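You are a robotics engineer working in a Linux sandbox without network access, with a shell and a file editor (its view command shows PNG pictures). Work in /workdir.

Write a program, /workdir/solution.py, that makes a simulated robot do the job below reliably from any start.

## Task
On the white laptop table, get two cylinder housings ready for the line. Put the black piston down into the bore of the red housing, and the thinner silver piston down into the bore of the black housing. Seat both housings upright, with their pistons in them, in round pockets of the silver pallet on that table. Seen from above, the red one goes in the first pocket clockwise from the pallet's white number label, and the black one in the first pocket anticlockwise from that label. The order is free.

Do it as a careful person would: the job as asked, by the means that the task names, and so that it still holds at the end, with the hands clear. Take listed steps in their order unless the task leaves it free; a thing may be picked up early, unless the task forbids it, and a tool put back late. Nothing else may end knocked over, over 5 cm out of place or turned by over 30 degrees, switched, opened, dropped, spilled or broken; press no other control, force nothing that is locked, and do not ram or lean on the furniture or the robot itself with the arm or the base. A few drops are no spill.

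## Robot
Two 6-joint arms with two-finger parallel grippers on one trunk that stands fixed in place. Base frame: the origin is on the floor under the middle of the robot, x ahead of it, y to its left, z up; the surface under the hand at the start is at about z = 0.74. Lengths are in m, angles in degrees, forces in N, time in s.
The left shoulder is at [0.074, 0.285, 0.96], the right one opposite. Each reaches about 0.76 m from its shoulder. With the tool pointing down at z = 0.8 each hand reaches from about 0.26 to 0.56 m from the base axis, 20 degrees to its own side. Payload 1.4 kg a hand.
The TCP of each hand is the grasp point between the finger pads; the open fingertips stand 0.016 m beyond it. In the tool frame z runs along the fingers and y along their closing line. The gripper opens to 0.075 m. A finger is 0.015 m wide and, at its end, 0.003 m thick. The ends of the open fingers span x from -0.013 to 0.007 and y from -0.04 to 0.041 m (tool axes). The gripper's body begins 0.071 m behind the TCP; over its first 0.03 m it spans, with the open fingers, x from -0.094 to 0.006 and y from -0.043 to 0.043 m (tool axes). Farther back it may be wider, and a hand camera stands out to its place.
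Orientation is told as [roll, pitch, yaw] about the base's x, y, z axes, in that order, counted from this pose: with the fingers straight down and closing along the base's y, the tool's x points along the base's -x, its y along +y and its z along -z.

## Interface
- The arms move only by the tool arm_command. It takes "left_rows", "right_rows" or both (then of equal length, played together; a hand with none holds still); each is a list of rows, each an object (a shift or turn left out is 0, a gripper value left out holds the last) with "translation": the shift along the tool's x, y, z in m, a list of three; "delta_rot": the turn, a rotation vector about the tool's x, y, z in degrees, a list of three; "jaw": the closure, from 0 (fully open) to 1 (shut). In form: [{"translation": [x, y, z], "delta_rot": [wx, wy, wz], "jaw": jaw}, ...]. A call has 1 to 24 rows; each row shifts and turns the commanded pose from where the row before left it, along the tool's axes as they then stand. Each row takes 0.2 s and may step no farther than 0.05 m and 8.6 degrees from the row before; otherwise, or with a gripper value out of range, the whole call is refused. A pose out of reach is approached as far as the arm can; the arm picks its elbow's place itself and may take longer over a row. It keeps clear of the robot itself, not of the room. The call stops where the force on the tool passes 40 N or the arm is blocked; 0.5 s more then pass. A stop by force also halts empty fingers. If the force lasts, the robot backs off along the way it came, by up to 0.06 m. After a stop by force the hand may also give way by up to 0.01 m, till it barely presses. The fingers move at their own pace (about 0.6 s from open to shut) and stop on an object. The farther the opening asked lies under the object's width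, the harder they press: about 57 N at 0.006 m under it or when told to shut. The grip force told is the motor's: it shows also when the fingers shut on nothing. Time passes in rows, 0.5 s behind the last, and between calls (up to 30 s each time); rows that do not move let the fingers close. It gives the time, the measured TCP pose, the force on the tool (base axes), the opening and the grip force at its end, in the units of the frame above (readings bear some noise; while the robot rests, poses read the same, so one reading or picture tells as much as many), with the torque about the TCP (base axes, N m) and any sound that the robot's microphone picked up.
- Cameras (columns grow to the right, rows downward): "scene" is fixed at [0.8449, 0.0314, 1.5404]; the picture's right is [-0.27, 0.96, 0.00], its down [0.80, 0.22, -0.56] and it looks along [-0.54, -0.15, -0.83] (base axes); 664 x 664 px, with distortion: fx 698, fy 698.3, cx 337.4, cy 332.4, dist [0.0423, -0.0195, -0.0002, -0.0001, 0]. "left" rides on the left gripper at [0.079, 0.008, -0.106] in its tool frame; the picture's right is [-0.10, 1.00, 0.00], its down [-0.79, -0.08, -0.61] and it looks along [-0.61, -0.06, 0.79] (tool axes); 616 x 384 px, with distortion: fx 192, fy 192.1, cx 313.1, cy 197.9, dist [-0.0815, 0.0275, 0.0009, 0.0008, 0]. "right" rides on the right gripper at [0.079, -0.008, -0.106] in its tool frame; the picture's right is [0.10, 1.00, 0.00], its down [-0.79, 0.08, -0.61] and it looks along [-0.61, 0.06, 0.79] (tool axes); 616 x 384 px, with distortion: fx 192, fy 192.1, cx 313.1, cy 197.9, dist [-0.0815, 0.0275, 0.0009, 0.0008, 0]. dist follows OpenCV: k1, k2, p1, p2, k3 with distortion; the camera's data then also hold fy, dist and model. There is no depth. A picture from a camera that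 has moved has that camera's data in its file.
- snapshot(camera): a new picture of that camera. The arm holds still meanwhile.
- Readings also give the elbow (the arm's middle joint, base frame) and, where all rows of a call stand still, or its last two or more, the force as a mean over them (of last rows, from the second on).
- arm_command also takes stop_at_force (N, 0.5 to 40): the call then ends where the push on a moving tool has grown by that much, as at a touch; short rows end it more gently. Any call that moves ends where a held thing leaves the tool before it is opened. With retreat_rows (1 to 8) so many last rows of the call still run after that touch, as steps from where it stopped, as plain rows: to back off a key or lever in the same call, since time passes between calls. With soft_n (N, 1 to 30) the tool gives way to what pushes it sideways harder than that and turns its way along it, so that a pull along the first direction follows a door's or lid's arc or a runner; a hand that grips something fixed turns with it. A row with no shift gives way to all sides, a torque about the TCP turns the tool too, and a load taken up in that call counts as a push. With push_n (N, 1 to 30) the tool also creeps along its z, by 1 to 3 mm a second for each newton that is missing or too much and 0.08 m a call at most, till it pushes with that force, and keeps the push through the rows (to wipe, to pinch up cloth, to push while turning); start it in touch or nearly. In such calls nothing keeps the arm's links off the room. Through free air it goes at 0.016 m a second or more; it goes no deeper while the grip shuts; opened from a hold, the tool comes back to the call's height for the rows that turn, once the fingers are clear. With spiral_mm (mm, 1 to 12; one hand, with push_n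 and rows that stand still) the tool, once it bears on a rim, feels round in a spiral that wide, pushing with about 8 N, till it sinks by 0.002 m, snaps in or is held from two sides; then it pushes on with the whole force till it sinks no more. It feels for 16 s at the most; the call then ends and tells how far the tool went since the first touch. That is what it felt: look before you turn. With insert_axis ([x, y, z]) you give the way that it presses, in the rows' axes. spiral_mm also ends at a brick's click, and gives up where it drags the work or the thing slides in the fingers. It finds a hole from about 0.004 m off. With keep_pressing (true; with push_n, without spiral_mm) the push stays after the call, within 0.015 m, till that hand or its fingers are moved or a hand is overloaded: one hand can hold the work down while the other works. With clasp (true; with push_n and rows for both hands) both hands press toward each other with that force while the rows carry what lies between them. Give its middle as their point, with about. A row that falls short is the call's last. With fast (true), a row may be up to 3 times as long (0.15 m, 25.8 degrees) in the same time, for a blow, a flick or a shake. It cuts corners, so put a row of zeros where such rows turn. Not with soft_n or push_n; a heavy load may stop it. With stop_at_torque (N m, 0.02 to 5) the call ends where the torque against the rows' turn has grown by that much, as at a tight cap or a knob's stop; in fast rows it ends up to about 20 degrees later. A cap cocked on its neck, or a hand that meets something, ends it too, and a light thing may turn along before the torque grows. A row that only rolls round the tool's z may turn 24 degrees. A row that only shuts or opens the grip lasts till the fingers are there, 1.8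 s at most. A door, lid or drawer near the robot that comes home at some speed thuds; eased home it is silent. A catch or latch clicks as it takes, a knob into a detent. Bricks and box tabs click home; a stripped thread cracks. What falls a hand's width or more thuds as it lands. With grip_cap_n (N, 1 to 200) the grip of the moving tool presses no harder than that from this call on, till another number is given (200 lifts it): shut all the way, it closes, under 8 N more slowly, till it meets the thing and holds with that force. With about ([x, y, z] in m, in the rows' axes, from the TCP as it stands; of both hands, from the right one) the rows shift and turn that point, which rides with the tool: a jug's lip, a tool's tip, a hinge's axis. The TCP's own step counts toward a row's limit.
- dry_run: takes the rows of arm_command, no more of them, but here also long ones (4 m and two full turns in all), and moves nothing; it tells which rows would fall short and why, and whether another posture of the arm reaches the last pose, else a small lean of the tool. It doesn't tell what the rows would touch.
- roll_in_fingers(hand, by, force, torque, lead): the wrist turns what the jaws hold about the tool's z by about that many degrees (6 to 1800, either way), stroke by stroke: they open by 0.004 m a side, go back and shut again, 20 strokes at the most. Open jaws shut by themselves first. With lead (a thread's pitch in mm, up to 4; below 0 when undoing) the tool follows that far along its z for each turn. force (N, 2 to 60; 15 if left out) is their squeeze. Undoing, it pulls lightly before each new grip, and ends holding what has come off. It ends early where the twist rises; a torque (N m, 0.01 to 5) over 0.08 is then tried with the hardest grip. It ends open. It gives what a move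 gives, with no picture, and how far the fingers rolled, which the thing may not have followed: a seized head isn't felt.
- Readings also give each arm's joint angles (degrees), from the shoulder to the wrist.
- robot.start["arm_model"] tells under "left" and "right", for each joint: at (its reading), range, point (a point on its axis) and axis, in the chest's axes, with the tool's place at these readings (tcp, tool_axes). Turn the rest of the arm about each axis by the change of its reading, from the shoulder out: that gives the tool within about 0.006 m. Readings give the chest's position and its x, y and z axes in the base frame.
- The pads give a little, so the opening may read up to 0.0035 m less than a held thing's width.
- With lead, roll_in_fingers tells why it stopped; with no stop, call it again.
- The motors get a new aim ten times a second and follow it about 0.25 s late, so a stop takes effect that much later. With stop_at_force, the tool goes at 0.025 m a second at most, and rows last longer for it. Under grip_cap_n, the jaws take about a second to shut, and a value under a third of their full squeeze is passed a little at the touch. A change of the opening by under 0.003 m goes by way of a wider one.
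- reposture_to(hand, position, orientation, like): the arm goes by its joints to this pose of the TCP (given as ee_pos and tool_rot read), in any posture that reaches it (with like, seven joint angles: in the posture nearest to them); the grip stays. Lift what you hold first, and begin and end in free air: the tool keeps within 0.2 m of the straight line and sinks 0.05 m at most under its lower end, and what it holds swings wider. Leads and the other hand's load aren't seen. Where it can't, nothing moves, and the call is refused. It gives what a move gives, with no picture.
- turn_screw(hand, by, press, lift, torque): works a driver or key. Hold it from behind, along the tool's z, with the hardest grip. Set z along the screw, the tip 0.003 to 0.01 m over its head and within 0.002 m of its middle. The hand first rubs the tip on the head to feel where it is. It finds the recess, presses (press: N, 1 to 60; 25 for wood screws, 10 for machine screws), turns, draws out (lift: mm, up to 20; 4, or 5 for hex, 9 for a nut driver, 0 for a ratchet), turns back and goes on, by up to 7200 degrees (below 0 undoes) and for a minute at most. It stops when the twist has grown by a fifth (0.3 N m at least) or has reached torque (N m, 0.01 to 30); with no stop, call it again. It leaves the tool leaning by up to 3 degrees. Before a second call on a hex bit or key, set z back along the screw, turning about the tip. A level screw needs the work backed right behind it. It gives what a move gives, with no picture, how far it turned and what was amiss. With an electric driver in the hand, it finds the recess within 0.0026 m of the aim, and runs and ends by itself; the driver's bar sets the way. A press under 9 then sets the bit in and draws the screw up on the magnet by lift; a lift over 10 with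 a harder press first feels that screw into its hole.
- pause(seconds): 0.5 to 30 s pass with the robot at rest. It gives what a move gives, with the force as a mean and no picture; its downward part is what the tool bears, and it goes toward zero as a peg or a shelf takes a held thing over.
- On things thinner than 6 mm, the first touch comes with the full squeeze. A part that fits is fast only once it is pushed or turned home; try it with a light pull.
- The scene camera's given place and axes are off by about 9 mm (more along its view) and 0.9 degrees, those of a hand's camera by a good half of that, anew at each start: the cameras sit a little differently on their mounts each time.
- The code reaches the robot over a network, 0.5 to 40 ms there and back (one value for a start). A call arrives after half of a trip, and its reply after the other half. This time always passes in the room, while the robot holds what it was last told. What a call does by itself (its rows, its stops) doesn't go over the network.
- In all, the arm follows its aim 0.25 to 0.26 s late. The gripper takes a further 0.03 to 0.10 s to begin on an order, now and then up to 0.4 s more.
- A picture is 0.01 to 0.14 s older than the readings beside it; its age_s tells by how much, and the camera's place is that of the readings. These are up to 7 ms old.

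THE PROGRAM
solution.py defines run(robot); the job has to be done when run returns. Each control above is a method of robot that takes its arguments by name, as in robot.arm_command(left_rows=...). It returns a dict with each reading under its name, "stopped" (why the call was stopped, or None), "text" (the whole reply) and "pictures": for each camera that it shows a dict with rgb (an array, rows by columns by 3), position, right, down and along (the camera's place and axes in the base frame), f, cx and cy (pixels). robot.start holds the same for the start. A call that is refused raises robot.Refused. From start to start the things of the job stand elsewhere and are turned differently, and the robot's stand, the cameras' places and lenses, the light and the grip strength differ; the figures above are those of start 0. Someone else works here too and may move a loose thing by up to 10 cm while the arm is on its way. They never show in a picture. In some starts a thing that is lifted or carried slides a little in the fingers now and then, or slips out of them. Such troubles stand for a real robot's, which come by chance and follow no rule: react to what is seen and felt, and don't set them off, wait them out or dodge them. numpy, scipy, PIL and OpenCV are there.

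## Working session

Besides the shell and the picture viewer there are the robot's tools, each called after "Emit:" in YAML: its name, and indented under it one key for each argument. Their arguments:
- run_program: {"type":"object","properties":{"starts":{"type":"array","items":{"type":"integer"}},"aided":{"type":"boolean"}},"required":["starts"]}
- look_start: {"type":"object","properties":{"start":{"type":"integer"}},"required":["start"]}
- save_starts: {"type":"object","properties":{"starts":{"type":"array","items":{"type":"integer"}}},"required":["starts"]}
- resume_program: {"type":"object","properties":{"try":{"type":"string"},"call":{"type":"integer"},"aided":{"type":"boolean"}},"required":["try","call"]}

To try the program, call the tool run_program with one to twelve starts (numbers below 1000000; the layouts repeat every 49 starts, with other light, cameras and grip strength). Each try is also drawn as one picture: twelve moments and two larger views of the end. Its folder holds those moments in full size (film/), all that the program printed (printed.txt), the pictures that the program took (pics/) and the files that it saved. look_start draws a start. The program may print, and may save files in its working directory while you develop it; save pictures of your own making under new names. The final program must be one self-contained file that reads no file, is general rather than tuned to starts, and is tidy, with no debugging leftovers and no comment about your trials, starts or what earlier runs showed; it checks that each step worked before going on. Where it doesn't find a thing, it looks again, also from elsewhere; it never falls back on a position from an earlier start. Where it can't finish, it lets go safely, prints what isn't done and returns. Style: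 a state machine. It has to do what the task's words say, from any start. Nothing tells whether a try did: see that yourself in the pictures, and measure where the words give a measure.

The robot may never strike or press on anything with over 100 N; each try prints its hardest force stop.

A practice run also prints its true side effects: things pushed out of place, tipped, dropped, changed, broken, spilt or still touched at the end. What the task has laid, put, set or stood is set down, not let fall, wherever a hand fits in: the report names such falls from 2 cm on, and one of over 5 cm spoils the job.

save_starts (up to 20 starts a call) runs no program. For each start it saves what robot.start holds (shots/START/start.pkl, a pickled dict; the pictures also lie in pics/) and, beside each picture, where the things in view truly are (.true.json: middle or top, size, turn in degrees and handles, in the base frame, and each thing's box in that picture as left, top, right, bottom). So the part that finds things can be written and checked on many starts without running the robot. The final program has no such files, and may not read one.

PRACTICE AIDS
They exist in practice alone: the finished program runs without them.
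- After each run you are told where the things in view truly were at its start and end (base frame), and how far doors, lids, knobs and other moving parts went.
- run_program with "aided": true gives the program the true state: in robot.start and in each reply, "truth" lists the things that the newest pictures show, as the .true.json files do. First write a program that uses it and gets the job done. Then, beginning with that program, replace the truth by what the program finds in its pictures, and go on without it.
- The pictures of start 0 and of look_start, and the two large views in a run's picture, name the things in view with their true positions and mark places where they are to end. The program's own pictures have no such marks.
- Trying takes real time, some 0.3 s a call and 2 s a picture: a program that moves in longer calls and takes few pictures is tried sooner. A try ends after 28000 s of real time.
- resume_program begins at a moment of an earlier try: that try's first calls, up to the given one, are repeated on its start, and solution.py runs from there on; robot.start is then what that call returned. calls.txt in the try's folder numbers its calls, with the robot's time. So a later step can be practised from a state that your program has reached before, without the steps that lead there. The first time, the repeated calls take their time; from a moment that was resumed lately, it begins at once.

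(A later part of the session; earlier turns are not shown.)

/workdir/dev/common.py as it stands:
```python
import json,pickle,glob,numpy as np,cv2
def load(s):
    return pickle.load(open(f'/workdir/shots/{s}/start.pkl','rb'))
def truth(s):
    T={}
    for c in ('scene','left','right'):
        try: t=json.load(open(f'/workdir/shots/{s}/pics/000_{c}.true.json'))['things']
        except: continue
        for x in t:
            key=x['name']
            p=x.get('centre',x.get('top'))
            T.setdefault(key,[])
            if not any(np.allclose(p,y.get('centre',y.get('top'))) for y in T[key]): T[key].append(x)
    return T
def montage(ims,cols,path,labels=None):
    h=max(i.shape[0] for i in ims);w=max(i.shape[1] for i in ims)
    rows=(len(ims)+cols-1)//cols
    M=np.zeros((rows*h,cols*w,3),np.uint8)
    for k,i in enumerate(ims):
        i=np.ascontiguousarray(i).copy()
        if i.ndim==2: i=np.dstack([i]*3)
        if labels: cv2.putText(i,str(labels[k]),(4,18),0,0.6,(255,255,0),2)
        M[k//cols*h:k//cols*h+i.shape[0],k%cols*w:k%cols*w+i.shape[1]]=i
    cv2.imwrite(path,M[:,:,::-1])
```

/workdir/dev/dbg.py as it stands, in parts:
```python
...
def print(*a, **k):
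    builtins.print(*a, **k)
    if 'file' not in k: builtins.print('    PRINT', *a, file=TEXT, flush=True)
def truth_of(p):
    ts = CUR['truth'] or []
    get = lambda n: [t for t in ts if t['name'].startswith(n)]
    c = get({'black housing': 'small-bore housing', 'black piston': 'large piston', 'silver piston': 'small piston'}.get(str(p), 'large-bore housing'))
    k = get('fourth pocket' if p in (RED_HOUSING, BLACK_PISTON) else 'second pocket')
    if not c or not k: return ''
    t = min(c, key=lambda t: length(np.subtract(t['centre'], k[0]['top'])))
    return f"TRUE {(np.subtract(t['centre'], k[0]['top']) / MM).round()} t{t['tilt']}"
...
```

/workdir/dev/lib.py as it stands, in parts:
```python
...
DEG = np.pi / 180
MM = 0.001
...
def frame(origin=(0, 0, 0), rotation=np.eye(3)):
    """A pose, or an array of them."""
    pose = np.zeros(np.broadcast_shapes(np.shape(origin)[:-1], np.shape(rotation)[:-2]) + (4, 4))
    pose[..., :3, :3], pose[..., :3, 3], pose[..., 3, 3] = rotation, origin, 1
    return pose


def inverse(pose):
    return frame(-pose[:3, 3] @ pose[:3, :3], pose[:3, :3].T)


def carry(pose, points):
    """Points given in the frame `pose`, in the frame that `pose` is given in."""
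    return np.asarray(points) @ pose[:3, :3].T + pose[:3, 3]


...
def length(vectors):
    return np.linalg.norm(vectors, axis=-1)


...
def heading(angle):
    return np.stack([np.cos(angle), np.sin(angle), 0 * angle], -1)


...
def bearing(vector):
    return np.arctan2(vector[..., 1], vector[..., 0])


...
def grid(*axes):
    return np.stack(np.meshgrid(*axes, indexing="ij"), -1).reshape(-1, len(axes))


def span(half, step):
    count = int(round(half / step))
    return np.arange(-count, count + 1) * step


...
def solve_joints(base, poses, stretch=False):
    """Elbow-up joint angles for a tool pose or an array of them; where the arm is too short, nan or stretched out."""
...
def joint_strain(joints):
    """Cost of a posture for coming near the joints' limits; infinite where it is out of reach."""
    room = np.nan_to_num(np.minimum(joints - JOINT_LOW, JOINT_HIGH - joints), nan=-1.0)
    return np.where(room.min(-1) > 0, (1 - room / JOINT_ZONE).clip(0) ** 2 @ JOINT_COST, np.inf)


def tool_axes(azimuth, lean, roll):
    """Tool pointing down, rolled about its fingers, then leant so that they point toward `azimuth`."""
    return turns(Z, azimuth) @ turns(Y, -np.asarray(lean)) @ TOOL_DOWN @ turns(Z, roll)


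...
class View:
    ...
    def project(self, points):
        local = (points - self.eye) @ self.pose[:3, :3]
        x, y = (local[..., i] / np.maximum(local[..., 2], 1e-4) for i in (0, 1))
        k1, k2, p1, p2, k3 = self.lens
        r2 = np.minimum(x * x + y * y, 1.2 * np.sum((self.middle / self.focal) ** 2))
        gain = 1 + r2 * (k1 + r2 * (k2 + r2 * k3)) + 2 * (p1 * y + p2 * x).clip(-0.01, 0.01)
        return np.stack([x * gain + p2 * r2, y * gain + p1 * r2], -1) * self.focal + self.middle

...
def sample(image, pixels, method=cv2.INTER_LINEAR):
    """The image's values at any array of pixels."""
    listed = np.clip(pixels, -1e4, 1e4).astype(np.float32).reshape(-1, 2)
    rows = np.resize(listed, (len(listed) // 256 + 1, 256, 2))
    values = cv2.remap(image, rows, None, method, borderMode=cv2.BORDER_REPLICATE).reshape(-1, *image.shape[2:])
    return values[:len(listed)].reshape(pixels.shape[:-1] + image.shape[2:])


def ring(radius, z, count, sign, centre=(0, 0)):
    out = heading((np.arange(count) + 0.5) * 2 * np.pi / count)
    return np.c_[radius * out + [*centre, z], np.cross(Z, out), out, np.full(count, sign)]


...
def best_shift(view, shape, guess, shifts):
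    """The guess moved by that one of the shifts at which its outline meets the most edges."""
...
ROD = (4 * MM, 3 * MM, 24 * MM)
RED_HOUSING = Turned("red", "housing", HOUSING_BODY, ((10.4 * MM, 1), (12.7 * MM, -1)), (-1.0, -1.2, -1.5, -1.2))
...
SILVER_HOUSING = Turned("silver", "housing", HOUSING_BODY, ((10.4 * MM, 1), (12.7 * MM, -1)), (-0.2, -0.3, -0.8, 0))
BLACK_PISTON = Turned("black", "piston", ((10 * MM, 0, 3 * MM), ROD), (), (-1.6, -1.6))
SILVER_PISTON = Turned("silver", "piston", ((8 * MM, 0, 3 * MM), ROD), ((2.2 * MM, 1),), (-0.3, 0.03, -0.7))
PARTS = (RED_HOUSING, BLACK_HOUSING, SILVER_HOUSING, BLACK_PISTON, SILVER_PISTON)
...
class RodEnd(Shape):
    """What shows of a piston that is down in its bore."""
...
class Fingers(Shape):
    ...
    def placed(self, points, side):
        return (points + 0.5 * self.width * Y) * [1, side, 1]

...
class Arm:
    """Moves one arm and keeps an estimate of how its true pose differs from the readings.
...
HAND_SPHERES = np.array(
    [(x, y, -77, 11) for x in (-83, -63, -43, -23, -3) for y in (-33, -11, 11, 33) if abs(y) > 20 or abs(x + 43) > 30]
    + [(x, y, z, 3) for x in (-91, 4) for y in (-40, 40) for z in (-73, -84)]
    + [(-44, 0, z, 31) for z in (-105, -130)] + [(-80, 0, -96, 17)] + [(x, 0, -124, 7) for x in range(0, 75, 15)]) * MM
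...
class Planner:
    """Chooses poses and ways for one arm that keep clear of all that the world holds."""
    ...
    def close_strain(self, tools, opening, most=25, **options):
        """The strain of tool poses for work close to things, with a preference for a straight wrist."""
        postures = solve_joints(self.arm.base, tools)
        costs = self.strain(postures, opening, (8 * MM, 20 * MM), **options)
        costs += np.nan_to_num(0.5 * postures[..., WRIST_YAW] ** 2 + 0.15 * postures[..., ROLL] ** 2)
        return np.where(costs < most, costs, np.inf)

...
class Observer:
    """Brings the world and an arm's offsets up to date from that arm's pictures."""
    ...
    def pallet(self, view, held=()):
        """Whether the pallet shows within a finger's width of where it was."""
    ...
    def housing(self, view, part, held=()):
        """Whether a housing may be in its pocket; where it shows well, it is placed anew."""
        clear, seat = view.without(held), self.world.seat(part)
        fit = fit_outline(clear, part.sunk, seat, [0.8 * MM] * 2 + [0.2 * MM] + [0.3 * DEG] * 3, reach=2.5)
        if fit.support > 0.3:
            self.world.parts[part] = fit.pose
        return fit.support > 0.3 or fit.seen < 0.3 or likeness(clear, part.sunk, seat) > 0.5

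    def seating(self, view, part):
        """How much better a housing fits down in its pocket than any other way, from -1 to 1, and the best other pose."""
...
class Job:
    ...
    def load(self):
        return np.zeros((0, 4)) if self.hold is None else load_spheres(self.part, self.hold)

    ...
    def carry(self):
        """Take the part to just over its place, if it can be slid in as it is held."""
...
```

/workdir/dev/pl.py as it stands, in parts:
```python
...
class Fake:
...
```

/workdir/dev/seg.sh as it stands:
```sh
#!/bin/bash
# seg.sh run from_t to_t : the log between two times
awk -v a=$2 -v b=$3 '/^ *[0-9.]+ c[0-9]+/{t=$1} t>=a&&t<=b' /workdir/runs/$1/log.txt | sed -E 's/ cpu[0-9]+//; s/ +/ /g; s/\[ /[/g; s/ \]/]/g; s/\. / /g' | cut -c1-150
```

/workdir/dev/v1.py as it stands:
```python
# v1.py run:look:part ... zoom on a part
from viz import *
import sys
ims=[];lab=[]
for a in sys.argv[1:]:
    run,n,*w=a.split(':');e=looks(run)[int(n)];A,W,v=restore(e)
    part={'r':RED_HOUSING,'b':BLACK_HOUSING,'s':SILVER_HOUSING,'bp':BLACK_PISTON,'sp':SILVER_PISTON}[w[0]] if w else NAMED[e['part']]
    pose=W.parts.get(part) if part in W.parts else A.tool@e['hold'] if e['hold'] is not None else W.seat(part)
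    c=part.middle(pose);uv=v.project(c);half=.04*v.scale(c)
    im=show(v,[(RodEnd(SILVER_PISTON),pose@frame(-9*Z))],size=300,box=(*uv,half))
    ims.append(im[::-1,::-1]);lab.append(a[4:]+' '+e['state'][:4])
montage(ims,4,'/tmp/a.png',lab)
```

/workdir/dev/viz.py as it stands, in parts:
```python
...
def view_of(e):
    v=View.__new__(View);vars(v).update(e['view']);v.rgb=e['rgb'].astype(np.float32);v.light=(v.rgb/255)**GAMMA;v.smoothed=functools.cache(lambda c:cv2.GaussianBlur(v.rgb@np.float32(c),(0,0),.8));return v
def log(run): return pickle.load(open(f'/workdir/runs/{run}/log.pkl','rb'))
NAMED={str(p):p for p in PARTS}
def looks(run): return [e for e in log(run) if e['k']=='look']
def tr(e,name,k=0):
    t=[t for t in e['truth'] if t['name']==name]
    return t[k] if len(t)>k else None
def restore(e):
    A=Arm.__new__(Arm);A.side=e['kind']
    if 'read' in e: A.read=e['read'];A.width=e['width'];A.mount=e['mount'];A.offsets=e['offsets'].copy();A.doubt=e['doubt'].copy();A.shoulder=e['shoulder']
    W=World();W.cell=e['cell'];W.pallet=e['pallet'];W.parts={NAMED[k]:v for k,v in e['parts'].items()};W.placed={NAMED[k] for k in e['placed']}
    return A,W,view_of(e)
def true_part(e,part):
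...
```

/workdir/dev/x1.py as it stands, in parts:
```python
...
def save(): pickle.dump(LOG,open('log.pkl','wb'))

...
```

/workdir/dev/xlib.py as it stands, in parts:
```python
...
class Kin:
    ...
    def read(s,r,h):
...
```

View /tmp/a.png

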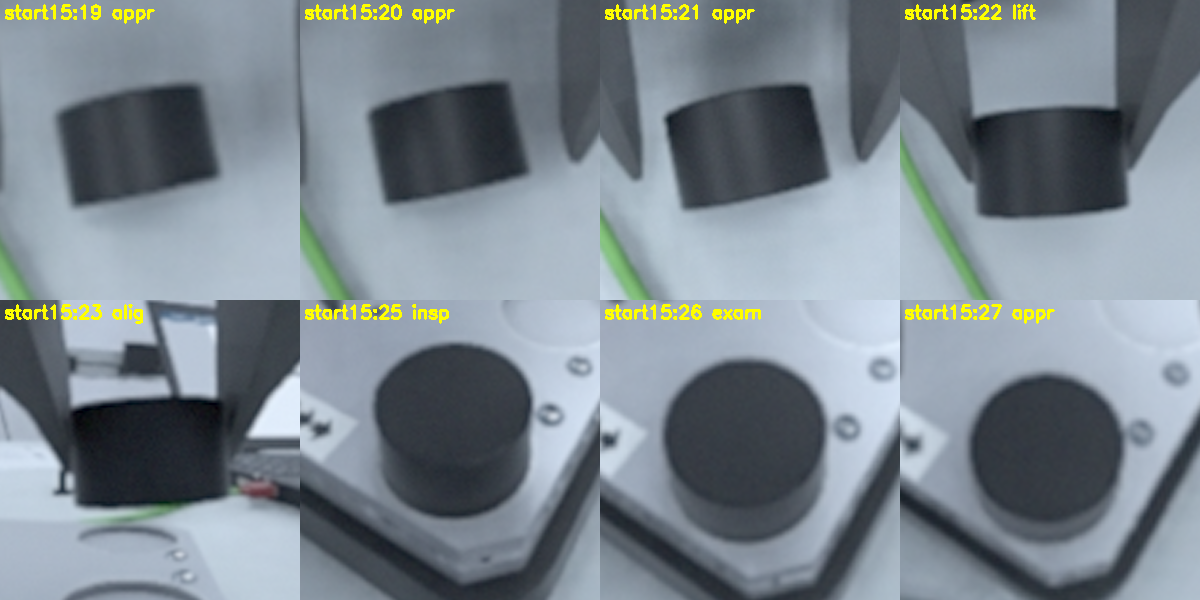

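```bash
cd /workdir/dev; ./seg.sh 020_start7 110 127 | cut -c1-170; cat pl.py; cat src/10_kinematics.py
```

```text
 110.2 c46 choose black housing r w58.3 q[45 52 64 21 -0 -2.]
 110.2 c46 approach red housing r w58.3 q[45 52 64 21 -0 -2.]
 grasp cost 2.5 lean 45 skew 0 far [-33.2 -6.1 49.6] at [684.8 -189.3 740.] tilt 0
 look 11 right
 fit red housing x1 merit 0.31 sup 0.14 seen 1.00 ev -7 z 739.4 tilt 0.4
 fit red housing x1 merit 0.31 sup 0.14 seen 1.00 ev -7 z 739.4 tilt 0.4
 fit red housing x48 merit 0.65 sup 0.41 seen 0.93 ev 14 z 760.4 tilt 93.9
 part True moved [11.7 31.2 19.9] tilt 86
 fit black piston x1 merit 1.04 sup 0.69 seen 1.00 ev 27 z 734.8 tilt 1.2
 118.8 c50 choose red housing r w58.3 q[11 57 68 9 -0 -3.]
 118.8 c50 examine red housing r w58.3 q[11 57 68 9 -0 -3.]
 look 12 right
 fit red housing x1 merit 0.51 sup 0.20 seen 1.00 ev -0 z 758.1 tilt 86.0
 fit red housing x1 merit 0.90 sup 0.59 seen 1.00 ev 47 z 734.4 tilt 2.2
 fit red housing x48 merit 0.72 sup 0.41 seen 1.00 ev 15 z 756.2 tilt 103.9
 correct sup 0.59 ev 47 dev [6.4] offs [-0.4 -0.5 0.7 0.3 0.7 3 -18.3 -6.8]
 part True moved [28.9 24.5 -19.9] tilt 0
 fit black piston x1 merit 1.03 sup 0.68 seen 1.00 ev 25 z 740.6 tilt 1.4
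 laptop moved [0 0 0.]
from d4 import *
class Fake:
    Refused=Exception
    def __init__(s,k): s.start=load(k)
def world_of(s):
    cam,cell,pal=C[s];T=truth(s);W=World();W.cell=shifted(room(T),.74*Z) if 'laptop lid' in T else cell
    if 'carrier pallet' in T: t=T['carrier pallet'][0];W.pallet=frame([*t['centre'][:2],.781],turn(t['yaw']*DEG*Z))
    else: W.pallet=levelled(pal,.781)
    v=View(load(s)['pictures']['scene'],cam)
    for p,t in true_parts(T).items():
        ax=Z
        if t['tilt']>8:
            f=search_part(v,p,np.array(t['centre']),.03,TABLE_Z,lambda p:True);ax=f.pose[:3,2]
        W.parts[p]=p.resting(t['centre'],ax,TABLE_Z)
    return W
def plan_all(s):
    W=world_of(s);R=Fake(s);arms=[Arm(R,'right'),Arm(R,'left')];o=f'{s:2d}';t0=time.time()
    base=arms[s==38].base;order=sorted((RED_HOUSING,BLACK_HOUSING),key=lambda p:-length((W.seat(p)[:3,3]-base)[:2]))+[BLACK_PISTON,SILVER_PISTON]
    for p in order:
        for A in (arms[::-1] if s==38 else arms):
            P=Planner(A,W);g=P.grasp(p)
            if g: break
        o+=f" |{p.colour[0]}{p.kind[0]}{'L' if A.side=='left' else ''} "
        if not g: o+='NONE'
        else:
            pose=W.parts[p];T=g.tool(p,pose);H=squared_up(p,inverse(T)@pose);sl=P.slide(p,H);q=solve_joints(A.base,T)/DEG
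            sk=np.arcsin(T[:3,1]@pose[:3,2])/DEG
            o+=f"c{g.cost:.1f} l{lean_of(H[:3,2])/DEG:.0f}"+(f" y{q[4]:.0f},{q[5]:.0f}" if abs(q[4])+abs(q[5])>30 else '')+(f" sk{sk:.0f}" if abs(sk)>3 else '')+(' b' if g.bite<.004 else '')
            if sl and sl.cost<DETOUR_COST+1: o+=(f" t{sl.tilt/DEG:.0f}" if round(sl.tilt/DEG) not in(8,20) else '')+(f" s{(sl.spin-sl.plane)/DEG:.0f}" if abs(sl.spin-sl.plane)>.1 else '')
            else: d=P.set_down(p,H);o+=f" DOWN t{tilt_of(d.pose)/DEG:.0f}"
        W.parts[p]=W.seat(p)
    print(o,f'{time.time()-t0:.0f}s',flush=True)
if __name__=='__main__':
    for s in (range(int(sys.argv[1]),49,2) if len(sys.argv)==2 else map(int,sys.argv[2:])): plan_all(s)
# ---------------------------------------------------------------- kinematics
# Joints are counted as on the right arm: swing, shoulder, elbow, wrist pitch, wrist yaw, roll.

SHOULDER_OUT, SHOULDER_Z = 0.02, 0.96
UPPER_ARM = 0.264
FOREARM = np.array([0.245, 0.0, 0.06])
WRIST_LINK = 0.074
TCP_FROM_WRIST = np.array([0.044, 0.0, 0.1663])
TOOL_AT_HOME = turn(90 * DEG * Y)
TOOL_DOWN = np.diag([-1.0, 1.0, -1.0])
JOINT_LOW = np.array([-140, -85, 28, -86, -80, -116]) * DEG
JOINT_HIGH = np.array([140, 115, 170, 86, 80, 116]) * DEG
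# The last stretch before each limit, and the cost of using it up. A straight elbow is weak along the arm.
JOINT_ZONE = np.array([15, 15, 32, 18, 15, 15]) * DEG
JOINT_COST = np.array([3, 3, 6, 3, 3, 2])


def turns(axis, angles):
    """Rotation matrices about a coordinate axis, for any array of angles."""
    skew = np.cross(np.eye(3), axis)
    angles = np.asarray(angles)[..., None, None]
    return np.eye(3) + np.sin(angles) * skew + (1 - np.cos(angles)) * (skew @ skew)


def link_frames(base, joints):
    """(origin, axes) of the six joints and of the tool; joints may be an array of postures."""
    swing, shoulder, elbow, pitch, yaw, roll = np.moveaxis(joints, -1, 0)
    steps = [(np.zeros(3), Z, swing), (SHOULDER_OUT * X, Y, shoulder), (UPPER_ARM * Z, Y, elbow - 90 * DEG),
             (FOREARM, Y, pitch), (WRIST_LINK * X, -Z, yaw), (np.zeros(3), X, roll)]
    origin, axes, links = base, np.eye(3), []
    for offset, axis, angle in steps:
        origin = origin + axes @ offset
        axes = axes @ turns(axis, angle)
        links.append((origin, axes))
    axes = axes @ TOOL_AT_HOME
    return links + [(origin + axes @ TCP_FROM_WRIST, axes)]


def tool_pose(base, joints):
    return frame(*link_frames(base, joints)[-1])


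def jacobian(base, joints, point):
    """Shift and turn of a point that rides with the tool, per unit turn of each joint."""
    links = link_frames(base, joints)
    axes = [rotation @ axis for (_, rotation), axis in zip(links, (Z, Y, Y, Y, -Z, X))]
    return np.array([np.r_[np.cross(axis, point - origin), axis] for (origin, _), axis in zip(links, axes)]).T


def solve_joints(base, poses, stretch=False):
    """Elbow-up joint angles for a tool pose or an array of them; where the arm is too short, nan or stretched out."""
    rotation = poses[..., :3, :3]
    wrist = poses[..., :3, 3] - rotation @ TCP_FROM_WRIST - base
    swing = np.arctan2(wrist[..., 1], wrist[..., 0])
    rest = turns(Z, -swing) @ rotation @ TOOL_AT_HOME.T
    slope = np.arctan2(-rest[..., 2, 0], rest[..., 0, 0])
    yaw = -np.arcsin(np.clip(rest[..., 1, 0], -1, 1))
    roll = np.arctan2(-rest[..., 1, 2], rest[..., 1, 1])
    out = length(wrist[..., :2]) - SHOULDER_OUT - WRIST_LINK * np.cos(slope)
    up = wrist[..., 2] + WRIST_LINK * np.sin(slope)
    forearm = length(FOREARM)
    cosine = (out ** 2 + up ** 2 - UPPER_ARM ** 2 - forearm ** 2) / (2 * UPPER_ARM * forearm)
    bend = np.arccos(np.clip(cosine, -1, 1) if stretch else np.where(np.abs(cosine) <= 1, cosine, np.nan))
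    shoulder = np.arctan2(out, up) - np.arctan2(forearm * np.sin(bend), UPPER_ARM + forearm * np.cos(bend))
    elbow = bend + np.arctan2(FOREARM[2], FOREARM[0])
    return np.stack([swing, shoulder, elbow, slope - shoulder - elbow + 90 * DEG, yaw, roll], -1)


def joint_strain(joints):
    """Cost of a posture for coming near the joints' limits; infinite where it is out of reach."""
    room = np.nan_to_num(np.minimum(joints - JOINT_LOW, JOINT_HIGH - joints), nan=-1.0)
    return np.where(room.min(-1) > 0, (1 - room / JOINT_ZONE).clip(0) ** 2 @ JOINT_COST, np.inf)


def tool_axes(azimuth, lean, roll):
    """Tool pointing down, rolled about its fingers, then leant so that they point toward `azimuth`."""
    return turns(Z, azimuth) @ turns(Y, -np.asarray(lean)) @ TOOL_DOWN @ turns(Z, roll)
```

```bash
cd /workdir/dev; cat > h1.py <<'E'
from viz import *
from common import load
import pl
L=looks('020_start7');e=L[13];A,W,v=restore(e)
print('shoulder',A.shoulder,'base',A.base,'red',W.parts[RED_HOUSING][:3,3],'true',true_part(e,RED_HOUSING))
for l in L[:14:4]: print(l['n'],true_part(l,RED_HOUSING))
print('in cell',carry(inverse(W.cell),W.parts[RED_HOUSING][:3,3]), 'dist',length((W.parts[RED_HOUSING][:3,3]-A.base)[:2]))
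A0=Arm(pl.Fake(7),'right');vars(A0).update(vars(A));P=Planner(A0,W)
part=RED_HOUSING;pose=W.parts[part]
for lean in range(40,80,5):
    ax=tool_axes(bearing(pose[:3,3]-A.base),lean*DEG,0)
    for bite in (6,3):
        T=frame(carry(pose,part.grip_point)-ax[:,2]*(16-bite)*MM,ax);q=solve_joints(A.base,T)
        print(lean,bite,q/DEG,joint_strain(q-A.offsets[:6]).round(1),P.close_strain(T[None],.058,most=1e9,without=[part]), 'body z',(carry(T,HAND_SPHERES[:,:3])[:,2]-HAND_SPHERES[:,3]).min()-.74)
E
python h1.py
```

```text
shoulder [ 0.06 -0.3   0.96] base [ 0.04 -0.31  0.96] red [ 0.73 -0.13  0.74] true {'name': 'large-bore housing', 'centre': [0.742, -0.122, 0.752], 'size': [0.04, 0.04, 0.025], 'yaw': -41.0, 'tilt': 0, 'foot_top_z': [0.74, 0.765]}
0 {'name': 'large-bore housing', 'centre': [0.706, -0.18, 0.752], 'size': [0.04, 0.04, 0.025], 'yaw': -39.0, 'tilt': 0, 'foot_top_z': [0.74, 0.765]}
4 {'name': 'large-bore housing', 'centre': [0.706, -0.18, 0.752], 'size': [0.04, 0.04, 0.025], 'yaw': -39.0, 'tilt': 0, 'foot_top_z': [0.74, 0.765]}
8 {'name': 'large-bore housing', 'centre': [0.706, -0.18, 0.752], 'size': [0.04, 0.04, 0.025], 'yaw': -39.0, 'tilt': 0, 'foot_top_z': [0.74, 0.765]}
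12 {'name': 'large-bore housing', 'centre': [0.742, -0.122, 0.752], 'size': [0.04, 0.04, 0.025], 'yaw': -41.0, 'tilt': 0, 'foot_top_z': [0.74, 0.765]}
in cell [ 0.34 -0.03  0.  ] dist 0.7054552026805387
40 6 [14.19   nan   nan   nan -0.   -0.  ] inf [inf] body z 0.07208269879675067
40 3 [14.19   nan   nan   nan  0.    0.  ] inf [inf] body z 0.07438083212610769
45 6 [14.19   nan   nan   nan -0.   -0.  ] inf [inf] body z 0.060325901807804616
45 3 [14.19   nan   nan   nan -0.   -0.  ] inf [inf] body z 0.06244722215136422
50 6 [14.19   nan   nan   nan  0.    0.  ] inf [inf] body z 0.04817087311085755
50 3 [14.19   nan   nan   nan  0.    0.  ] inf [inf] body z 0.050099235939917164
55 6 [14.19 81.87 36.29  6.84 -0.    0.  ] 3.5 [314.62] body z 0.03571011981370065
55 3 [14.19 80.36 39.02  5.63  0.    0.  ] 2.8 [224.59] body z 0.03743084912275385
60 6 [14.19 77.81 48.69 -6.5  -0.   -0.  ] 0.9 [995.57] body z 0.02303847577293372
60 3 [14.19 76.71 50.64 -7.35 -0.   -0.  ] 0.6 [917.15] body z 0.024538475772933666
65 6 [ 14.19  76.26  56.43 -17.7   -0.     0.  ] 0.1 [1675.05] body z 0.01025237985105476
65 3 [ 14.19  75.32  58.14 -18.46  -0.     0.  ] 0.0 [1608.67] body z 0.011520234636276827
70 6 [ 14.19  76.15  61.67 -27.82   0.    -0.  ] 0.0 [2346.61] body z -0.002550858041514781
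70 3 [ 14.19  75.31  63.26 -28.57   0.    -0.  ] 0.0 [2292.8] body z -0.001524797611537787
75 6 [ 14.19  77.11  65.04 -37.14  -0.    -0.  ] 0.0 [3005.14] body z -0.01527379753360636
75 3 [ 14.19  76.35  66.55 -37.9   -0.    -0.  ] 0.0 [2964.39] body z -0.014497340398298753
```

```bash
cd /workdir/dev; cat >> h1.py <<'E'
print('pallet',W.pallet[:3,3],{str(p):x[:3,3].round(3) for p,x in W.parts.items()})
from PIL import Image
sc=[l for l in L if l['kind']=='scene'][-1]
im=sc['rgb'];Image.fromarray(im[250:664,60:520]).resize((920,828),Image.BICUBIC).save('/tmp/a.png')
E
python h1.py | tail -1
```

```text
pallet [0.44 0.06 0.78] {'red housing': array([ 0.72, -0.13,  0.74]), 'silver housing': array([ 0.53, -0.35,  0.74]), 'black piston': array([ 0.62, -0.16,  0.74]), 'silver piston': array([ 0.49, -0.29,  0.74]), 'black housing': array([0.48, 0.11, 0.78])}
```

View /tmp/a.png

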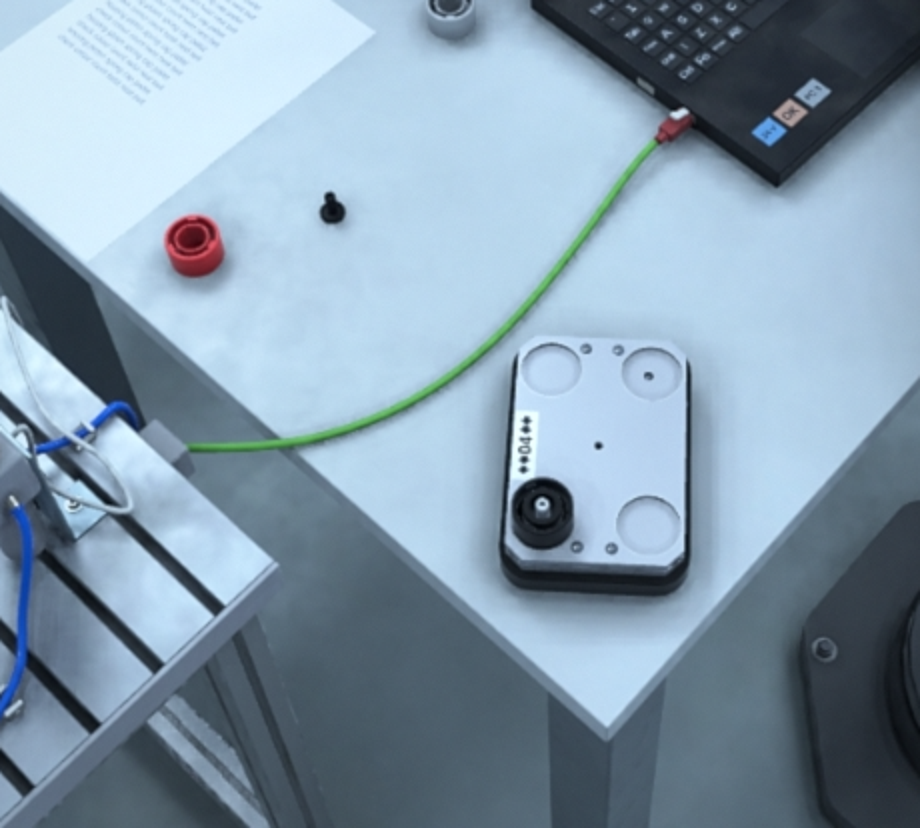

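```bash
cd /workdir/dev; cat > st.py <<'E'
import re,sys,glob,numpy as np
rows=[]
for f in sorted(sum((glob.glob(f'/workdir/runs/{r}_start*/log.txt') for r in sys.argv[1:]),[])):
    L=open(f).read().split('\n');lean=None;cur=None
    for l in L:
        m=re.match(r'\s+hold \[(.*?)\] lean (\S+)',l)
        if m: lean=float(m[2]);kept='KEPT' in l
        m=re.match(r'\s+finger height (\S+)',l)
        if m: fh=float(m[1])
        m=re.match(r'\s*(\S+) c\d+ (\w+) (\w+ \w+) (\w) w\S+ q\[(.*?)\]',l)
        if m:
            if m[2]=='land':
                q=[float(x) for x in m[5].split()];cur=dict(run=f.split('/')[3].replace('_start',':'),t=m[1],part=m[3],lean=lean,fh=fh,q=q,P=[],out='?',kept=kept);rows.append(cur)
            elif cur and m[2] in('align','recover','carry'): cur['out']='RETRY';cur=None
            elif cur and m[2] in('choose','search'): cur=None
        if cur:
            m=re.match(r'\s+slide cost (\S+) tilt (\S+) off \[(.*?)\]',l)
            if m: cur['cost']=float(m[1]);cur['tilt']=int(m[2]);cur['off']=[float(x) for x in m[3].split()]
            m=re.match(r'\s+pressed to \[(.*?)\]',l)
            if m: cur['P'].append([float(x) for x in m[1].split()])
            m=re.match(r'\s+(seating|piston) .*TRUE \[(.*?)\] t(\d+)',l)
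            if m and (m[1]=='piston')==('piston' in cur['part']):
                z=float(m[2].split()[2]);cur['out']='ok' if z<(13.5 if m[1]=='seating' else 17) else 'BAD'
for kind in('housing','piston'):
    R=[r for r in rows if kind in r['part']]
    print(kind,len(R),'ok',sum(r['out']=='ok' for r in R))
    for r in R:
        odd=r['out']!='ok' or abs(r['q'][4])>15 or r['tilt']<0 or r['lean']<-5
        if odd: print(f"{r['run']} {r['t'][:-2]} {r['part'][0]} {r['out']} c{r['cost']} t{r['tilt']} l{r['lean']:.0f} fh{r['fh']:.0f} e{r['q'][2]:.0f} y{r['q'][4]:.0f} r{r['q'][5]:.0f}",'K'*r['kept'],' '.join('(%.0f %.0f %.0f)'%tuple(p) for p in r['P']))
E
python st.py 016 017 018 020
cat > mv.py <<'E'
from viz import *
import glob
n=0
for f in sorted(glob.glob('/workdir/runs/0[12]*/log.pkl')):
    r=f.split('/')[3];L=[l for l in looks(r) if l['truth']]
    if not L or 'state' not in L[0]: continue
    n+=1
    for p in PARTS:
        first=None
        for l in L:
            if l.get('part')==str(p) and l['state'] in('lift','align'): break
            t=true_part(l,p)
            if not t or t['centre'][2]>.8: continue
            c=np.array(t['centre'])
            if first is None: first=c
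            elif length(c-first)>.025 and p!=SILVER_HOUSING:
                s=np.array([.06,-.3]);print(r,p,l['state'],l['part'],first[:2],(c-first)[:2],f'd{length(c-first):.3f} r {length(first[:2]-s):.3f}->{length(c[:2]-s):.3f}');break
print(n)
E
python mv.py
```

```text
Traceback (most recent call last):
  File "/workdir/dev/st.py", line 13, in <module>
    q=[float(x) for x in m[5].split()];cur=dict(run=f.split('/')[3].replace('_start',':'),t=m[1],part=m[3],lean=lean,fh=fh,q=q,P=[],out='?',kept=kept);rows.append(cur)
                                                                                                                        ^^
NameError: name 'fh' is not defined. Did you mean: 'f'?
Traceback (most recent call last):
  File "/workdir/dev/mv.py", line 5, in <module>
    r=f.split('/')[3];L=[l for l in looks(r) if l['truth']]
                                                ~^^^^^^^^^
KeyError: 'truth'
```

```bash
cd /workdir/dev; sed -i "s/lean=None;cur=None/lean=None;cur=None;fh=0/" st.py; sed -i "s/if l\['truth'\]\]/if l.get('truth')]/" mv.py; python st.py 016 017 018 020; python mv.py
```

```text
housing 91 ok 59
017:107 130 b ok c1.3 t8 l-11 fh0 e91 y-4 r24  (-8 -0 3) (1 -0 3) (1 -0 4) (4 -0 4) (5 0 1)
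017:15 194 r ok c1.8 t8 l52 fh0 e53 y-20 r-16  (-7 0 3) (2 0 2) (8 0 1)
017:15 447 b ok c1.3 t8 l53 fh0 e136 y40 r42  (-5 -0 4) (5 -3 3) (6 -4 2)
017:36 98 b ok c3.1 t8 l-24 fh0 e74 y-24 r72  (-8 1 5) (-0 1 5) (2 1 5) (2 1 2)
017:36 159 r ok c2.4 t8 l52 fh0 e138 y-48 r-60  (-5 3 4) (2 5 3) (6 7 3) (9 8 2)
017:48 130 r ok c1.1 t8 l40 fh0 e135 y-23 r-34  (-6 0 3) (4 1 2) (4 2 -1)
017:8 83 b RETRY c6.1 t8 l17 fh0 e53 y-4 r-1  (-6 -0 6) (9 -0 6) (10 -0 3)
017:8 281 r RETRY c5.2 t8 l-36 fh0 e72 y-38 r80  (-8 1 1) (-1 2 2) (5 2 3) (6 4 2)
017:8 298 r BAD c5.2 t8 l-37 fh0 e69 y-40 r79  (-6 -0 2) (1 -1 3) (8 -0 2) (9 1 3)
018:17 462 b RETRY c0.6 t8 l12 fh10 e55 y2 r-0  (-8 -11 2) (-4 -13 3) (3 -14 3) (10 -17 5)
018:17 495 b BAD c1.7 t-8 l5 fh11 e67 y2 r-1  (8 -7 3) (6 -9 4) (-2 -10 3) (-4 -16 3)
018:17 546 b RETRY c1.2 t8 l16 fh8 e62 y3 r-0  (-9 -6 2) (-2 -9 2) (4 -10 2) (6 -12 2)
018:17 572 b RETRY c1.2 t8 l16 fh8 e61 y2 r-0  (-5 -6 3) (5 -10 5) (5 -12 3)
018:17 598 b BAD c1.2 t8 l15 fh8 e56 y2 r-0  (-11 -8 2) (-4 -11 3) (8 -14 4) (11 -18 4)
018:17 647 b RETRY c0.5 t8 l20 fh9 e66 y3 r0  (-8 -6 2) (-0 -7 3) (4 -8 3) (5 -7 2)
018:17 669 b RETRY c0.5 t8 l20 fh9 e64 y1 r-0  (-6 -7 3) (-1 -8 4) (6 -9 4) (8 -10 2)
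018:17 696 b BAD c0.5 t8 l20 fh10 e59 y3 r-0  (-8 -6 1) (-1 -8 3) (2 -9 3) (4 -10 2)
018:17 747 b RETRY c1.8 t-8 l17 fh10 e80 y2 r-1  (7 -6 2) (1 -6 2) (-3 -6 2) (-2 -11 2)
018:17 771 b RETRY c1.8 t-8 l16 fh10 e82 y2 r-1  (7 -5 2) (2 -6 5) (-1 -7 4) (-4 -8 4) (-8 -12 2)
018:17 797 b BAD c1.8 t-8 l16 fh10 e84 y-0 r-1  (8 -9 3) (2 -11 5) (1 -12 5) (-6 -13 6) (-8 -17 2)
018:17 852 b BAD c0.8 t8 l20 fh8 e66 y2 r-0  (-6 -7 2) (-1 -9 3) (5 -9 3) (7 -9 1)
018:17 907 b RETRY c1.5 t8 l16 fh7 e54 y2 r1  (-7 -7 2) (-1 -9 3) (3 -10 3) (3 -9 2)
018:17 933 b BAD c1.5 t8 l19 fh7 e59 y2 r-1  (-8 -8 3) (-3 -10 4) (2 -11 5) (4 -12 3)
018:42 98 b RETRY c3.9 t8 l43 fh6 e54 y-1 r-2  (-5 1 6) (-6 1 4) (10 0 5) (10 -0 3)
018:44 94 b RETRY c3.4 t-8 l20 fh7 e66 y0 r2  (6 0 2) (2 0 2) (-1 0 2) (-3 0 3) (-8 1 2)
018:44 108 b BAD c3.4 t-8 l20 fh8 e69 y-0 r2  (8 0 3) (2 0 2) (-1 0 4) (-8 1 4) (-8 1 2)
018:47 164 b RETRY c1.7 t-8 l7 fh10 e83 y-1 r0  (7 -0 3) (0 0 3) (-0 0 3) (-3 -0 4) (-11 -0 3)
018:47 183 b ok c1.7 t-8 l7 fh10 e84 y-1 r0  (8 -1 3) (1 -1 2) (0 -1 2) (-0 -1 3) (-3 -1 -0)
018:48 131 r ok c1.3 t8 l39 fh8 e135 y-22 r-34  (-6 -0 2) (3 1 1) (4 2 -1)
020:10 129 b RETRY c0.7 t8 l1 fh11 e57 y2 r-24 K (-5 -1 4) (1 -1 4) (2 -0 4) (2 -1 4) (2 -0 2)
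020:10 142 b RETRY c0.7 t8 l0 fh11 e57 y2 r-24  (-4 -0 4) (1 0 4) (2 0 5) (2 -0 2)
020:11 136 b RETRY c0.7 t8 l25 fh8 e63 y1 r-0 K (0 2 14) (0 3 14) (1 3 14)
020:11 160 b RETRY c1.6 t-8 l18 fh24 e74 y1 r-0  (6 1 4) (0 2 2) (-0 3 2) (-2 3 3) (-9 3 3)
020:11 179 b RETRY c1.6 t-8 l18 fh24 e77 y2 r-0  (8 1 3) (1 2 2) (-0 2 2) (-2 2 4) (-5 2 3)
020:11 198 b BAD c1.6 t-8 l18 fh24 e77 y2 r-0  (8 1 4) (1 1 3) (-0 1 3) (-2 2 4) (-6 3 4)
020:11 443 r RETRY c1.5 t8 l63 fh11 e90 y0 r-0  (-6 2 4) (8 2 1) (8 3 2)
020:11 453 r BAD c1.5 t8 l68 fh12 e89 y-1 r0  (-6 1 3) (10 0 3) (7 1 3)
020:13 85 b RETRY c1.6 t-8 l8 fh11 e84 y-1 r-0  (8 -0 4) (1 -0 2) (0 -0 2) (-1 0 4) (-8 -0 3)
020:13 101 b RETRY c1.6 t-8 l8 fh11 e85 y-1 r0  (8 0 3) (0 -0 2) (0 -0 2) (-0 -1 3) (-9 -1 3)
020:13 116 b BAD c1.6 t-8 l8 fh11 e85 y-1 r0  (8 0 3) (0 -0 2) (0 -1 2) (-0 -1 3) (-7 -0 3)
020:15 256 b ok c2.3 t8 l57 fh8 e140 y43 r40  (-3 -1 4) (6 -5 3) (6 -6 1)
piston 51 ok 45
017:107 178 b ? c0.0 t20 l34 fh0 e91 y1 r1  (-6 -2 -1) (6 -2 -5) (0 -1 -7)
017:24 231 b ok c0.4 t20 l48 fh0 e126 y-22 r-16  (-4 -0 -1) (5 0 -9) (1 1 -8)
017:48 250 b ? c0.6 t20 l46 fh0 e127 y-29 r-34  (-5 1 -0) (6 3 -6) (1 4 -7)
017:8 204 b ? c0.1 t20 l45 fh0 e104 y-3 r-1  (-4 1 0) (6 1 -6) (2 0 -9)
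018:107 282 s ok c1.1 t20 l35 fh13 e110 y-35 r-67  (-6 0 -1) (6 2 -6) (2 2 -8)
018:17 382 s ? c0.0 t20 l35 fh14 e71 y3 r-1  (-7 -4 -3) (-0 -7 -3) (3 -7 -4) (5 -6 -9)
018:42 320 s ok c2.2 t-14 l34 fh13 e74 y-1 r-2  (8 -0 -0) (-0 0 -7) (3 0 -4)
018:43 290 s ok c2.4 t-14 l-21 fh16 e78 y-15 r50  (4 0 -5) (-2 0 -10) (0 0 -10)
018:44 241 s ok c1.7 t-14 l18 fh13 e75 y0 r2  (6 1 -0) (6 0 0) (4 -0 1) (-6 -0 -7) (-3 -1 -9)
018:48 258 b ok c0.7 t20 l49 fh11 e128 y-31 r-33  (-6 0 -0) (6 2 -5) (1 2 -4)
020:11 307 b ? c1.2 t12 l50 fh10 e59 y0 r0  (-6 -0 -0) (4 0 -8) (-1 0 -13)
020:4 241 b ok c0.8 t20 l48 fh14 e128 y-39 r-45  (-6 1 -0) (4 3 -8) (1 3 -7)
020:46 323 s ok c2.8 t-14 l-22 fh15 e70 y-21 r54  (6 0 0) (-3 1 -10) (0 1 -4)
020:47 310 s BAD c3.1 t-14 l-24 fh16 e77 y-23 r65  (9 2 -3) (4 3 -5) (3 3 -5)
020:7 166 s ok c2.4 t-14 l29 fh14 e70 y-1 r-3  (6 1 -3) (0 2 -8) (3 2 -7)
017_start24 black housing approach black housing [ 0.6  -0.33] [0.05 0.08] d0.094 r 0.546->0.593
017_start36 red housing approach red housing [ 0.62 -0.28] [0.05 0.04] d0.061 r 0.564->0.615
017_start44 black piston approach silver piston [ 0.55 -0.27] [0.06 0.06] d0.086 r 0.495->0.562
017_start48 black piston approach black piston [ 0.72 -0.1 ] [-0.01 -0.04] d0.043 r 0.692->0.675
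018_start17 silver piston approach silver piston [ 0.48 -0.42] [ 0.07 -0.06] d0.091 r 0.434->0.518
018_start43 red housing approach red housing [ 0.59 -0.29] [-0.06 -0.  ] d0.057 r 0.530->0.473
018_start47 silver piston examine silver piston [ 0.44 -0.42] [-0.06 -0.04] d0.076 r 0.395->0.354
018_start8 red housing approach red housing [ 0.58 -0.28] [0.02 0.09] d0.092 r 0.520->0.551
020_start17 silver piston approach silver piston [ 0.48 -0.42] [ 0.07 -0.07] d0.097 r 0.434->0.520
020_start7 red housing approach red housing [ 0.71 -0.18] [0.04 0.06] d0.068 r 0.657->0.705
38
```

```bash
cd /workdir/dev; ./seg.sh 020_start11 85 162 | grep -v "^ correct\|pallet True" | cut -c1-150 | head -70
```

```text
 86.1 c36 land red housing r w38.9 q[52 60 54 32 1 -0.]
 slide cost 1.1 tilt 8 off [-6.6 -0.1 11.7] droop [0.1 -0.4 0.4 -0.6 -0 -0.]
 pressed to [-3.3 1.2 6.3] [-2.5, -3.2, 1.2]
 88.3 c37 slide red housing r w38.9 q[52 64 46 37 1 -0.]
 pressed to [4.1 0.9 1.2] [-5.6, -8.9, 0.9]
 pressed to [7.8 -0.5 0.7] [7.9, 9.7, -1.1]
 95.1 c42 inspect red housing r w57.8 q[52 56 60 24 1 -0.]
 look 10 right
 fit red housing x7 merit 0.88 sup 0.63 seen 1.00 ev 39 z 775.9 tilt 0.6
 seating 0.60 TRUE [0 1 12.] t0
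 housing True [-0.6 0.1 -0.2] tilt 0.1
 96.6 c44 choose red housing r w57.8 q[53 56 58 25 1 0.]
 96.6 c44 approach black housing r w57.8 q[53 56 58 25 1 0.]
 grasp cost 1.5 lean 25 skew 0 far [0 0 60.] at [516.7 -60.9 740.] tilt 0
 look 11 right
 fit black housing x1 merit 1.03 sup 0.72 seen 1.00 ev 55 z 736.2 tilt 2.7
 fit black housing x1 merit 1.03 sup 0.72 seen 1.00 ev 55 z 736.2 tilt 2.7
 fit black housing x48 merit 1.02 sup 0.72 seen 1.00 ev 55 z 736.4 tilt 3.0
 part True moved [1.9 1.8 0.] tilt 0
 look 12 right
 fit black housing x1 merit 0.97 sup 0.64 seen 1.00 ev 48 z 739.6 tilt 2.7
 part True moved [0.4 -0.1 0.] tilt 0
 look 13 right
 fit black housing x1 merit 0.94 sup 0.62 seen 1.00 ev 48 z 741.5 tilt 2.6
 part True moved [-1.2 0.9 0.] tilt 0
 112.3 c52 grip black housing r w57.8 q[29 59 65 40 21 50.]
 grasp error (tool) [-0.6 0.2 -0.6]
 115.4 c55 lift black housing r w39.2 q[29 59 65 40 21 50.]
 look 14 right
 hold [6.7 0 24.7] lean 25.2 change [0 0 0.] 0.0 KEPT 
 117.6 c58 carry black housing r w38.4 q[29 55 60 50 21 50.]
 122.2 c59 align black housing r w38.4 q[46 52 62 50 1 0.]
 look 15 right
 hold [6.7 0 24.7] lean 25.2 change [0 0 0.] 0.0 KEPT est [-3.7 -5.7 44.7] t8 TRUE [-10 -7 27.] t7
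 look 16 right
 hold [6.7 0 24.7] lean 25.2 change [0 0 0.] 0.0 KEPT est [-2.5 -0.9 30.5] t7 TRUE [-4 -2 16.] t7
 before nudge [-3.4 1.3 18.]
 finger height 8.3
 136.3 c71 land black housing r w38.4 q[46 53 63 46 1 -0.]
 slide cost 0.7 tilt 8 off [-0.8 0.4 19.3] droop [0.1 0 0.3 -0.7 0 -0.1]
 pressed to [0.5 1.7 13.9] [0.8, 0.1, 6.8]
 pressed to [0.5 2.6 13.7] [-0.1, -1.2, 6.9]
 pressed to [0.6 3.2 13.8] [4.4, 5.4, 9.7]
 141.3 c75 align black housing r w38.9 q[46 52 63 46 1 -0.]
 look 17 right
 hold [16 0 34.8] lean 32.5 change [9.3 0 10.2] 7.4 est [-5.6 -4.6 33.] t15 TRUE [-4 -3 30.] t2
 143.8 c78 carry black housing r w38.9 q[45 52 59 52 1 -1.]
 145.1 c79 align black housing r w38.6 q[45 45 73 38 1 -0.]
 look 18 right
 hold [12.1 0.5 39.1] lean 17.6 change [-3.9 0.5 4.3] -14.9 est [-4.7 -2.8 41.6] t7 TRUE [-4 -2 42.] t5
 147.5 c82 carry black housing r w38.6 q[45 43 73 39 1 -0.]
 148.5 c83 align black housing r w38.6 q[45 44 72 37 1 -0.]
 look 19 right
 hold [12 0.6 39.4] lean 17.8 change [-0.1 0.1 0.2] 0.2 est [3.8 5.5 47.4] t8 TRUE [5 5 49.] t7
 look 20 right
 hold [11.9 0.5 39.5] lean 17.6 change [-0.1 -0.1 0.1] -0.1 est [2.2 3.8 25.7] t8 TRUE [3 3 26.] t6
 before nudge [5.9 0.4 13.3]
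 finger height 24.5
 160.9 c92 land black housing r w38.6 q[45 46 74 35 1 -0.]
 slide cost 1.6 tilt -8 off [4.4 0.3 13.8] droop [0.1 -0.2 0.4 -0 0 -0.1]
 pressed to [5.6 1.3 3.5] [1.9, 1.3, 3.5]
```

```bash
cd /workdir/dev; python v1.py 020_start11:13 020_start11:14 020_start11:15 020_start11:17 && echo ok
```

```text
ok
```

View /tmp/a.png

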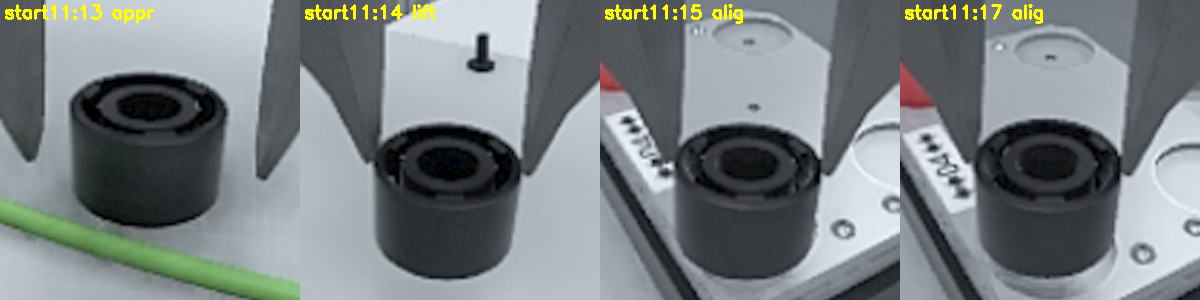

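```bash
cd /workdir/dev; cat > ps.py <<'E'
from viz import *
import glob
out=[]
for f in sorted(glob.glob('/workdir/runs/01[4-9]*/log.pkl')+glob.glob('/workdir/runs/02*/log.pkl')):
    r=f.split('/')[3]
    for e in looks(r):
        if e.get('state')!='inspect' or not e.get('truth'): continue
        A,W,v=restore(e);O=Observer(A,W);part=NAMED[e['part']];h=W.housing_for.get(part,part);p=BLACK_PISTON if h==RED_HOUSING else SILVER_PISTON
        W.placed.add(h)
        if not O.pallet(v): continue
        s,_=O.seating(v,h)
        if s<.25 or not O.housing(v,h): continue
        seat=W.seat(p)
        pose,score=best_shift(v,RodEnd(p),seat,grid(span(MM,.5*MM),span(MM,.5*MM),np.arange(-3,26)*MM))
        t=true_part(e,p);k=tr(e,'fourth pocket from the label' ) 
        k=[x for x in e['truth'] if x['name'].startswith('fourth pocket' if h==RED_HOUSING else 'second pocket')]
        d=(np.subtract(t['centre'],k[0]['top'])/MM if t and k else None)
        out.append((r,e['n'],str(p),v,pose,seat,score,d))
pickle.dump([(a,b,c,{k:x for k,x in vars(v).items() if k not in('light','smoothed','rgb')},v.rgb.astype(np.uint8),*r) for a,b,c,v,*r in out],open('/tmp/ps.pkl','wb'))
print(len(out))
E
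time python ps.py
cat > ps2.py <<'E'
from viz import *
D=pickle.load(open('/tmp/ps.pkl','rb'))
def contrast(view,part,pose):
    radius,_,top=ROD
    aside=heading(bearing(carry(inverse(pose),view.eye))+90*DEG)
    image=np.log(view.rgb@RodEnd.channel+10)
    end=sample(image,view.project(carry(pose,ring(3*MM,top,12,0)[:,:3]))).mean()
    sides=[sample(image,view.project(carry(pose,[s*6.5*MM*aside+(top-z*MM)*Z for z in(1,2,3)]))).mean() for s in(-1,1)]
    return min((end-b)*(1 if part.shiny else -1) for b in sides)
R={}
for r,n,p,vv,rgb,pose,seat,score,d in D:
    v=view_of(dict(view=vv,rgb=rgb));part=NAMED[p]
    ok=d is not None and length(d[:2])<4 and d[2]<17
    near=d is not None and length(d[:2])<25
    R.setdefault((p,'seated' if ok else 'near' if near else 'away'),[]).append((round(contrast(v,part,pose),2),round(float(score),1),round((pose[2,3]-seat[2,3])/MM),r,n))
for k,x in sorted(R.items()):
    x.sort();print(k,len(x),'contrast',[a[0] for a in x][::max(1,len(x)//10)],'score',np.sort([a[1] for a in x])[[0,len(x)//2,-1]]);print('   ',x[:3] if k[1]=='seated' else x[-4:])
E
python ps2.py
```

```text
163
('black piston', 'away') 42 contrast [np.float32(-0.46), np.float32(-0.22), np.float32(-0.19), np.float32(-0.15), np.float32(-0.14), np.float32(-0.1), np.float32(-0.05), np.float32(-0.04), np.float32(-0.02), np.float32(-0.0), np.float32(0.1)] score [ 4.5  6.2 10.5]
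    [(np.float32(0.02), 5.2, 5, '020_start11', 10), (np.float32(0.05), 6.6, -1, '017_start15', 28), (np.float32(0.1), 7.6, 25, '020_start6', 21), (np.float32(0.44), 10.5, 19, '017_start31', 23)]
('black piston', 'seated') 42 contrast [np.float32(0.32), np.float32(0.45), np.float32(0.48), np.float32(0.5), np.float32(0.53), np.float32(0.55), np.float32(0.57), np.float32(0.6), np.float32(0.61), np.float32(0.64), np.float32(0.67)] score [ 9.8 11.6 12.6]
    [(np.float32(0.32), 11.5, 1, '020_start47', 28), (np.float32(0.41), 11.1, 0, '018_start107', 37), (np.float32(0.44), 10.7, -1, '014_start2', 24)]
('silver piston', 'away') 36 contrast [np.float32(-0.43), np.float32(-0.38), np.float32(-0.34), np.float32(-0.31), np.float32(-0.28), np.float32(-0.27), np.float32(-0.23), np.float32(-0.21), np.float32(-0.18), np.float32(-0.14), np.float32(-0.02), np.float32(0.01)] score [-3.   2.6  7.1]
    [(np.float32(0.01), 1.7, 25, '018_start47', 23), (np.float32(0.01), 2.8, 2, '018_start42', 14), (np.float32(0.04), 5.7, 25, '018_start47', 65), (np.float32(0.09), 1.6, 24, '018_start43', 19)]
('silver piston', 'near') 1 contrast [np.float32(1.17)] score [8.1 8.1 8.1]
    [(np.float32(1.17), 8.1, 0, '020_start47', 36)]
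('silver piston', 'seated') 42 contrast [np.float32(1.07), np.float32(1.25), np.float32(1.9), np.float32(1.92), np.float32(1.96), np.float32(2.04), np.float32(2.12), np.float32(2.15), np.float32(2.2), np.float32(2.23), np.float32(2.32)] score [12.4 12.8 12.8]
    [(np.float32(1.07), 12.4, 0, '018_start107', 45), (np.float32(1.07), 12.8, 2, '018_start42', 61), (np.float32(1.24), 12.5, 0, '017_start107', 59)]
real	4m8.455s
user	3m56.610s
sys	0m13.307s
```

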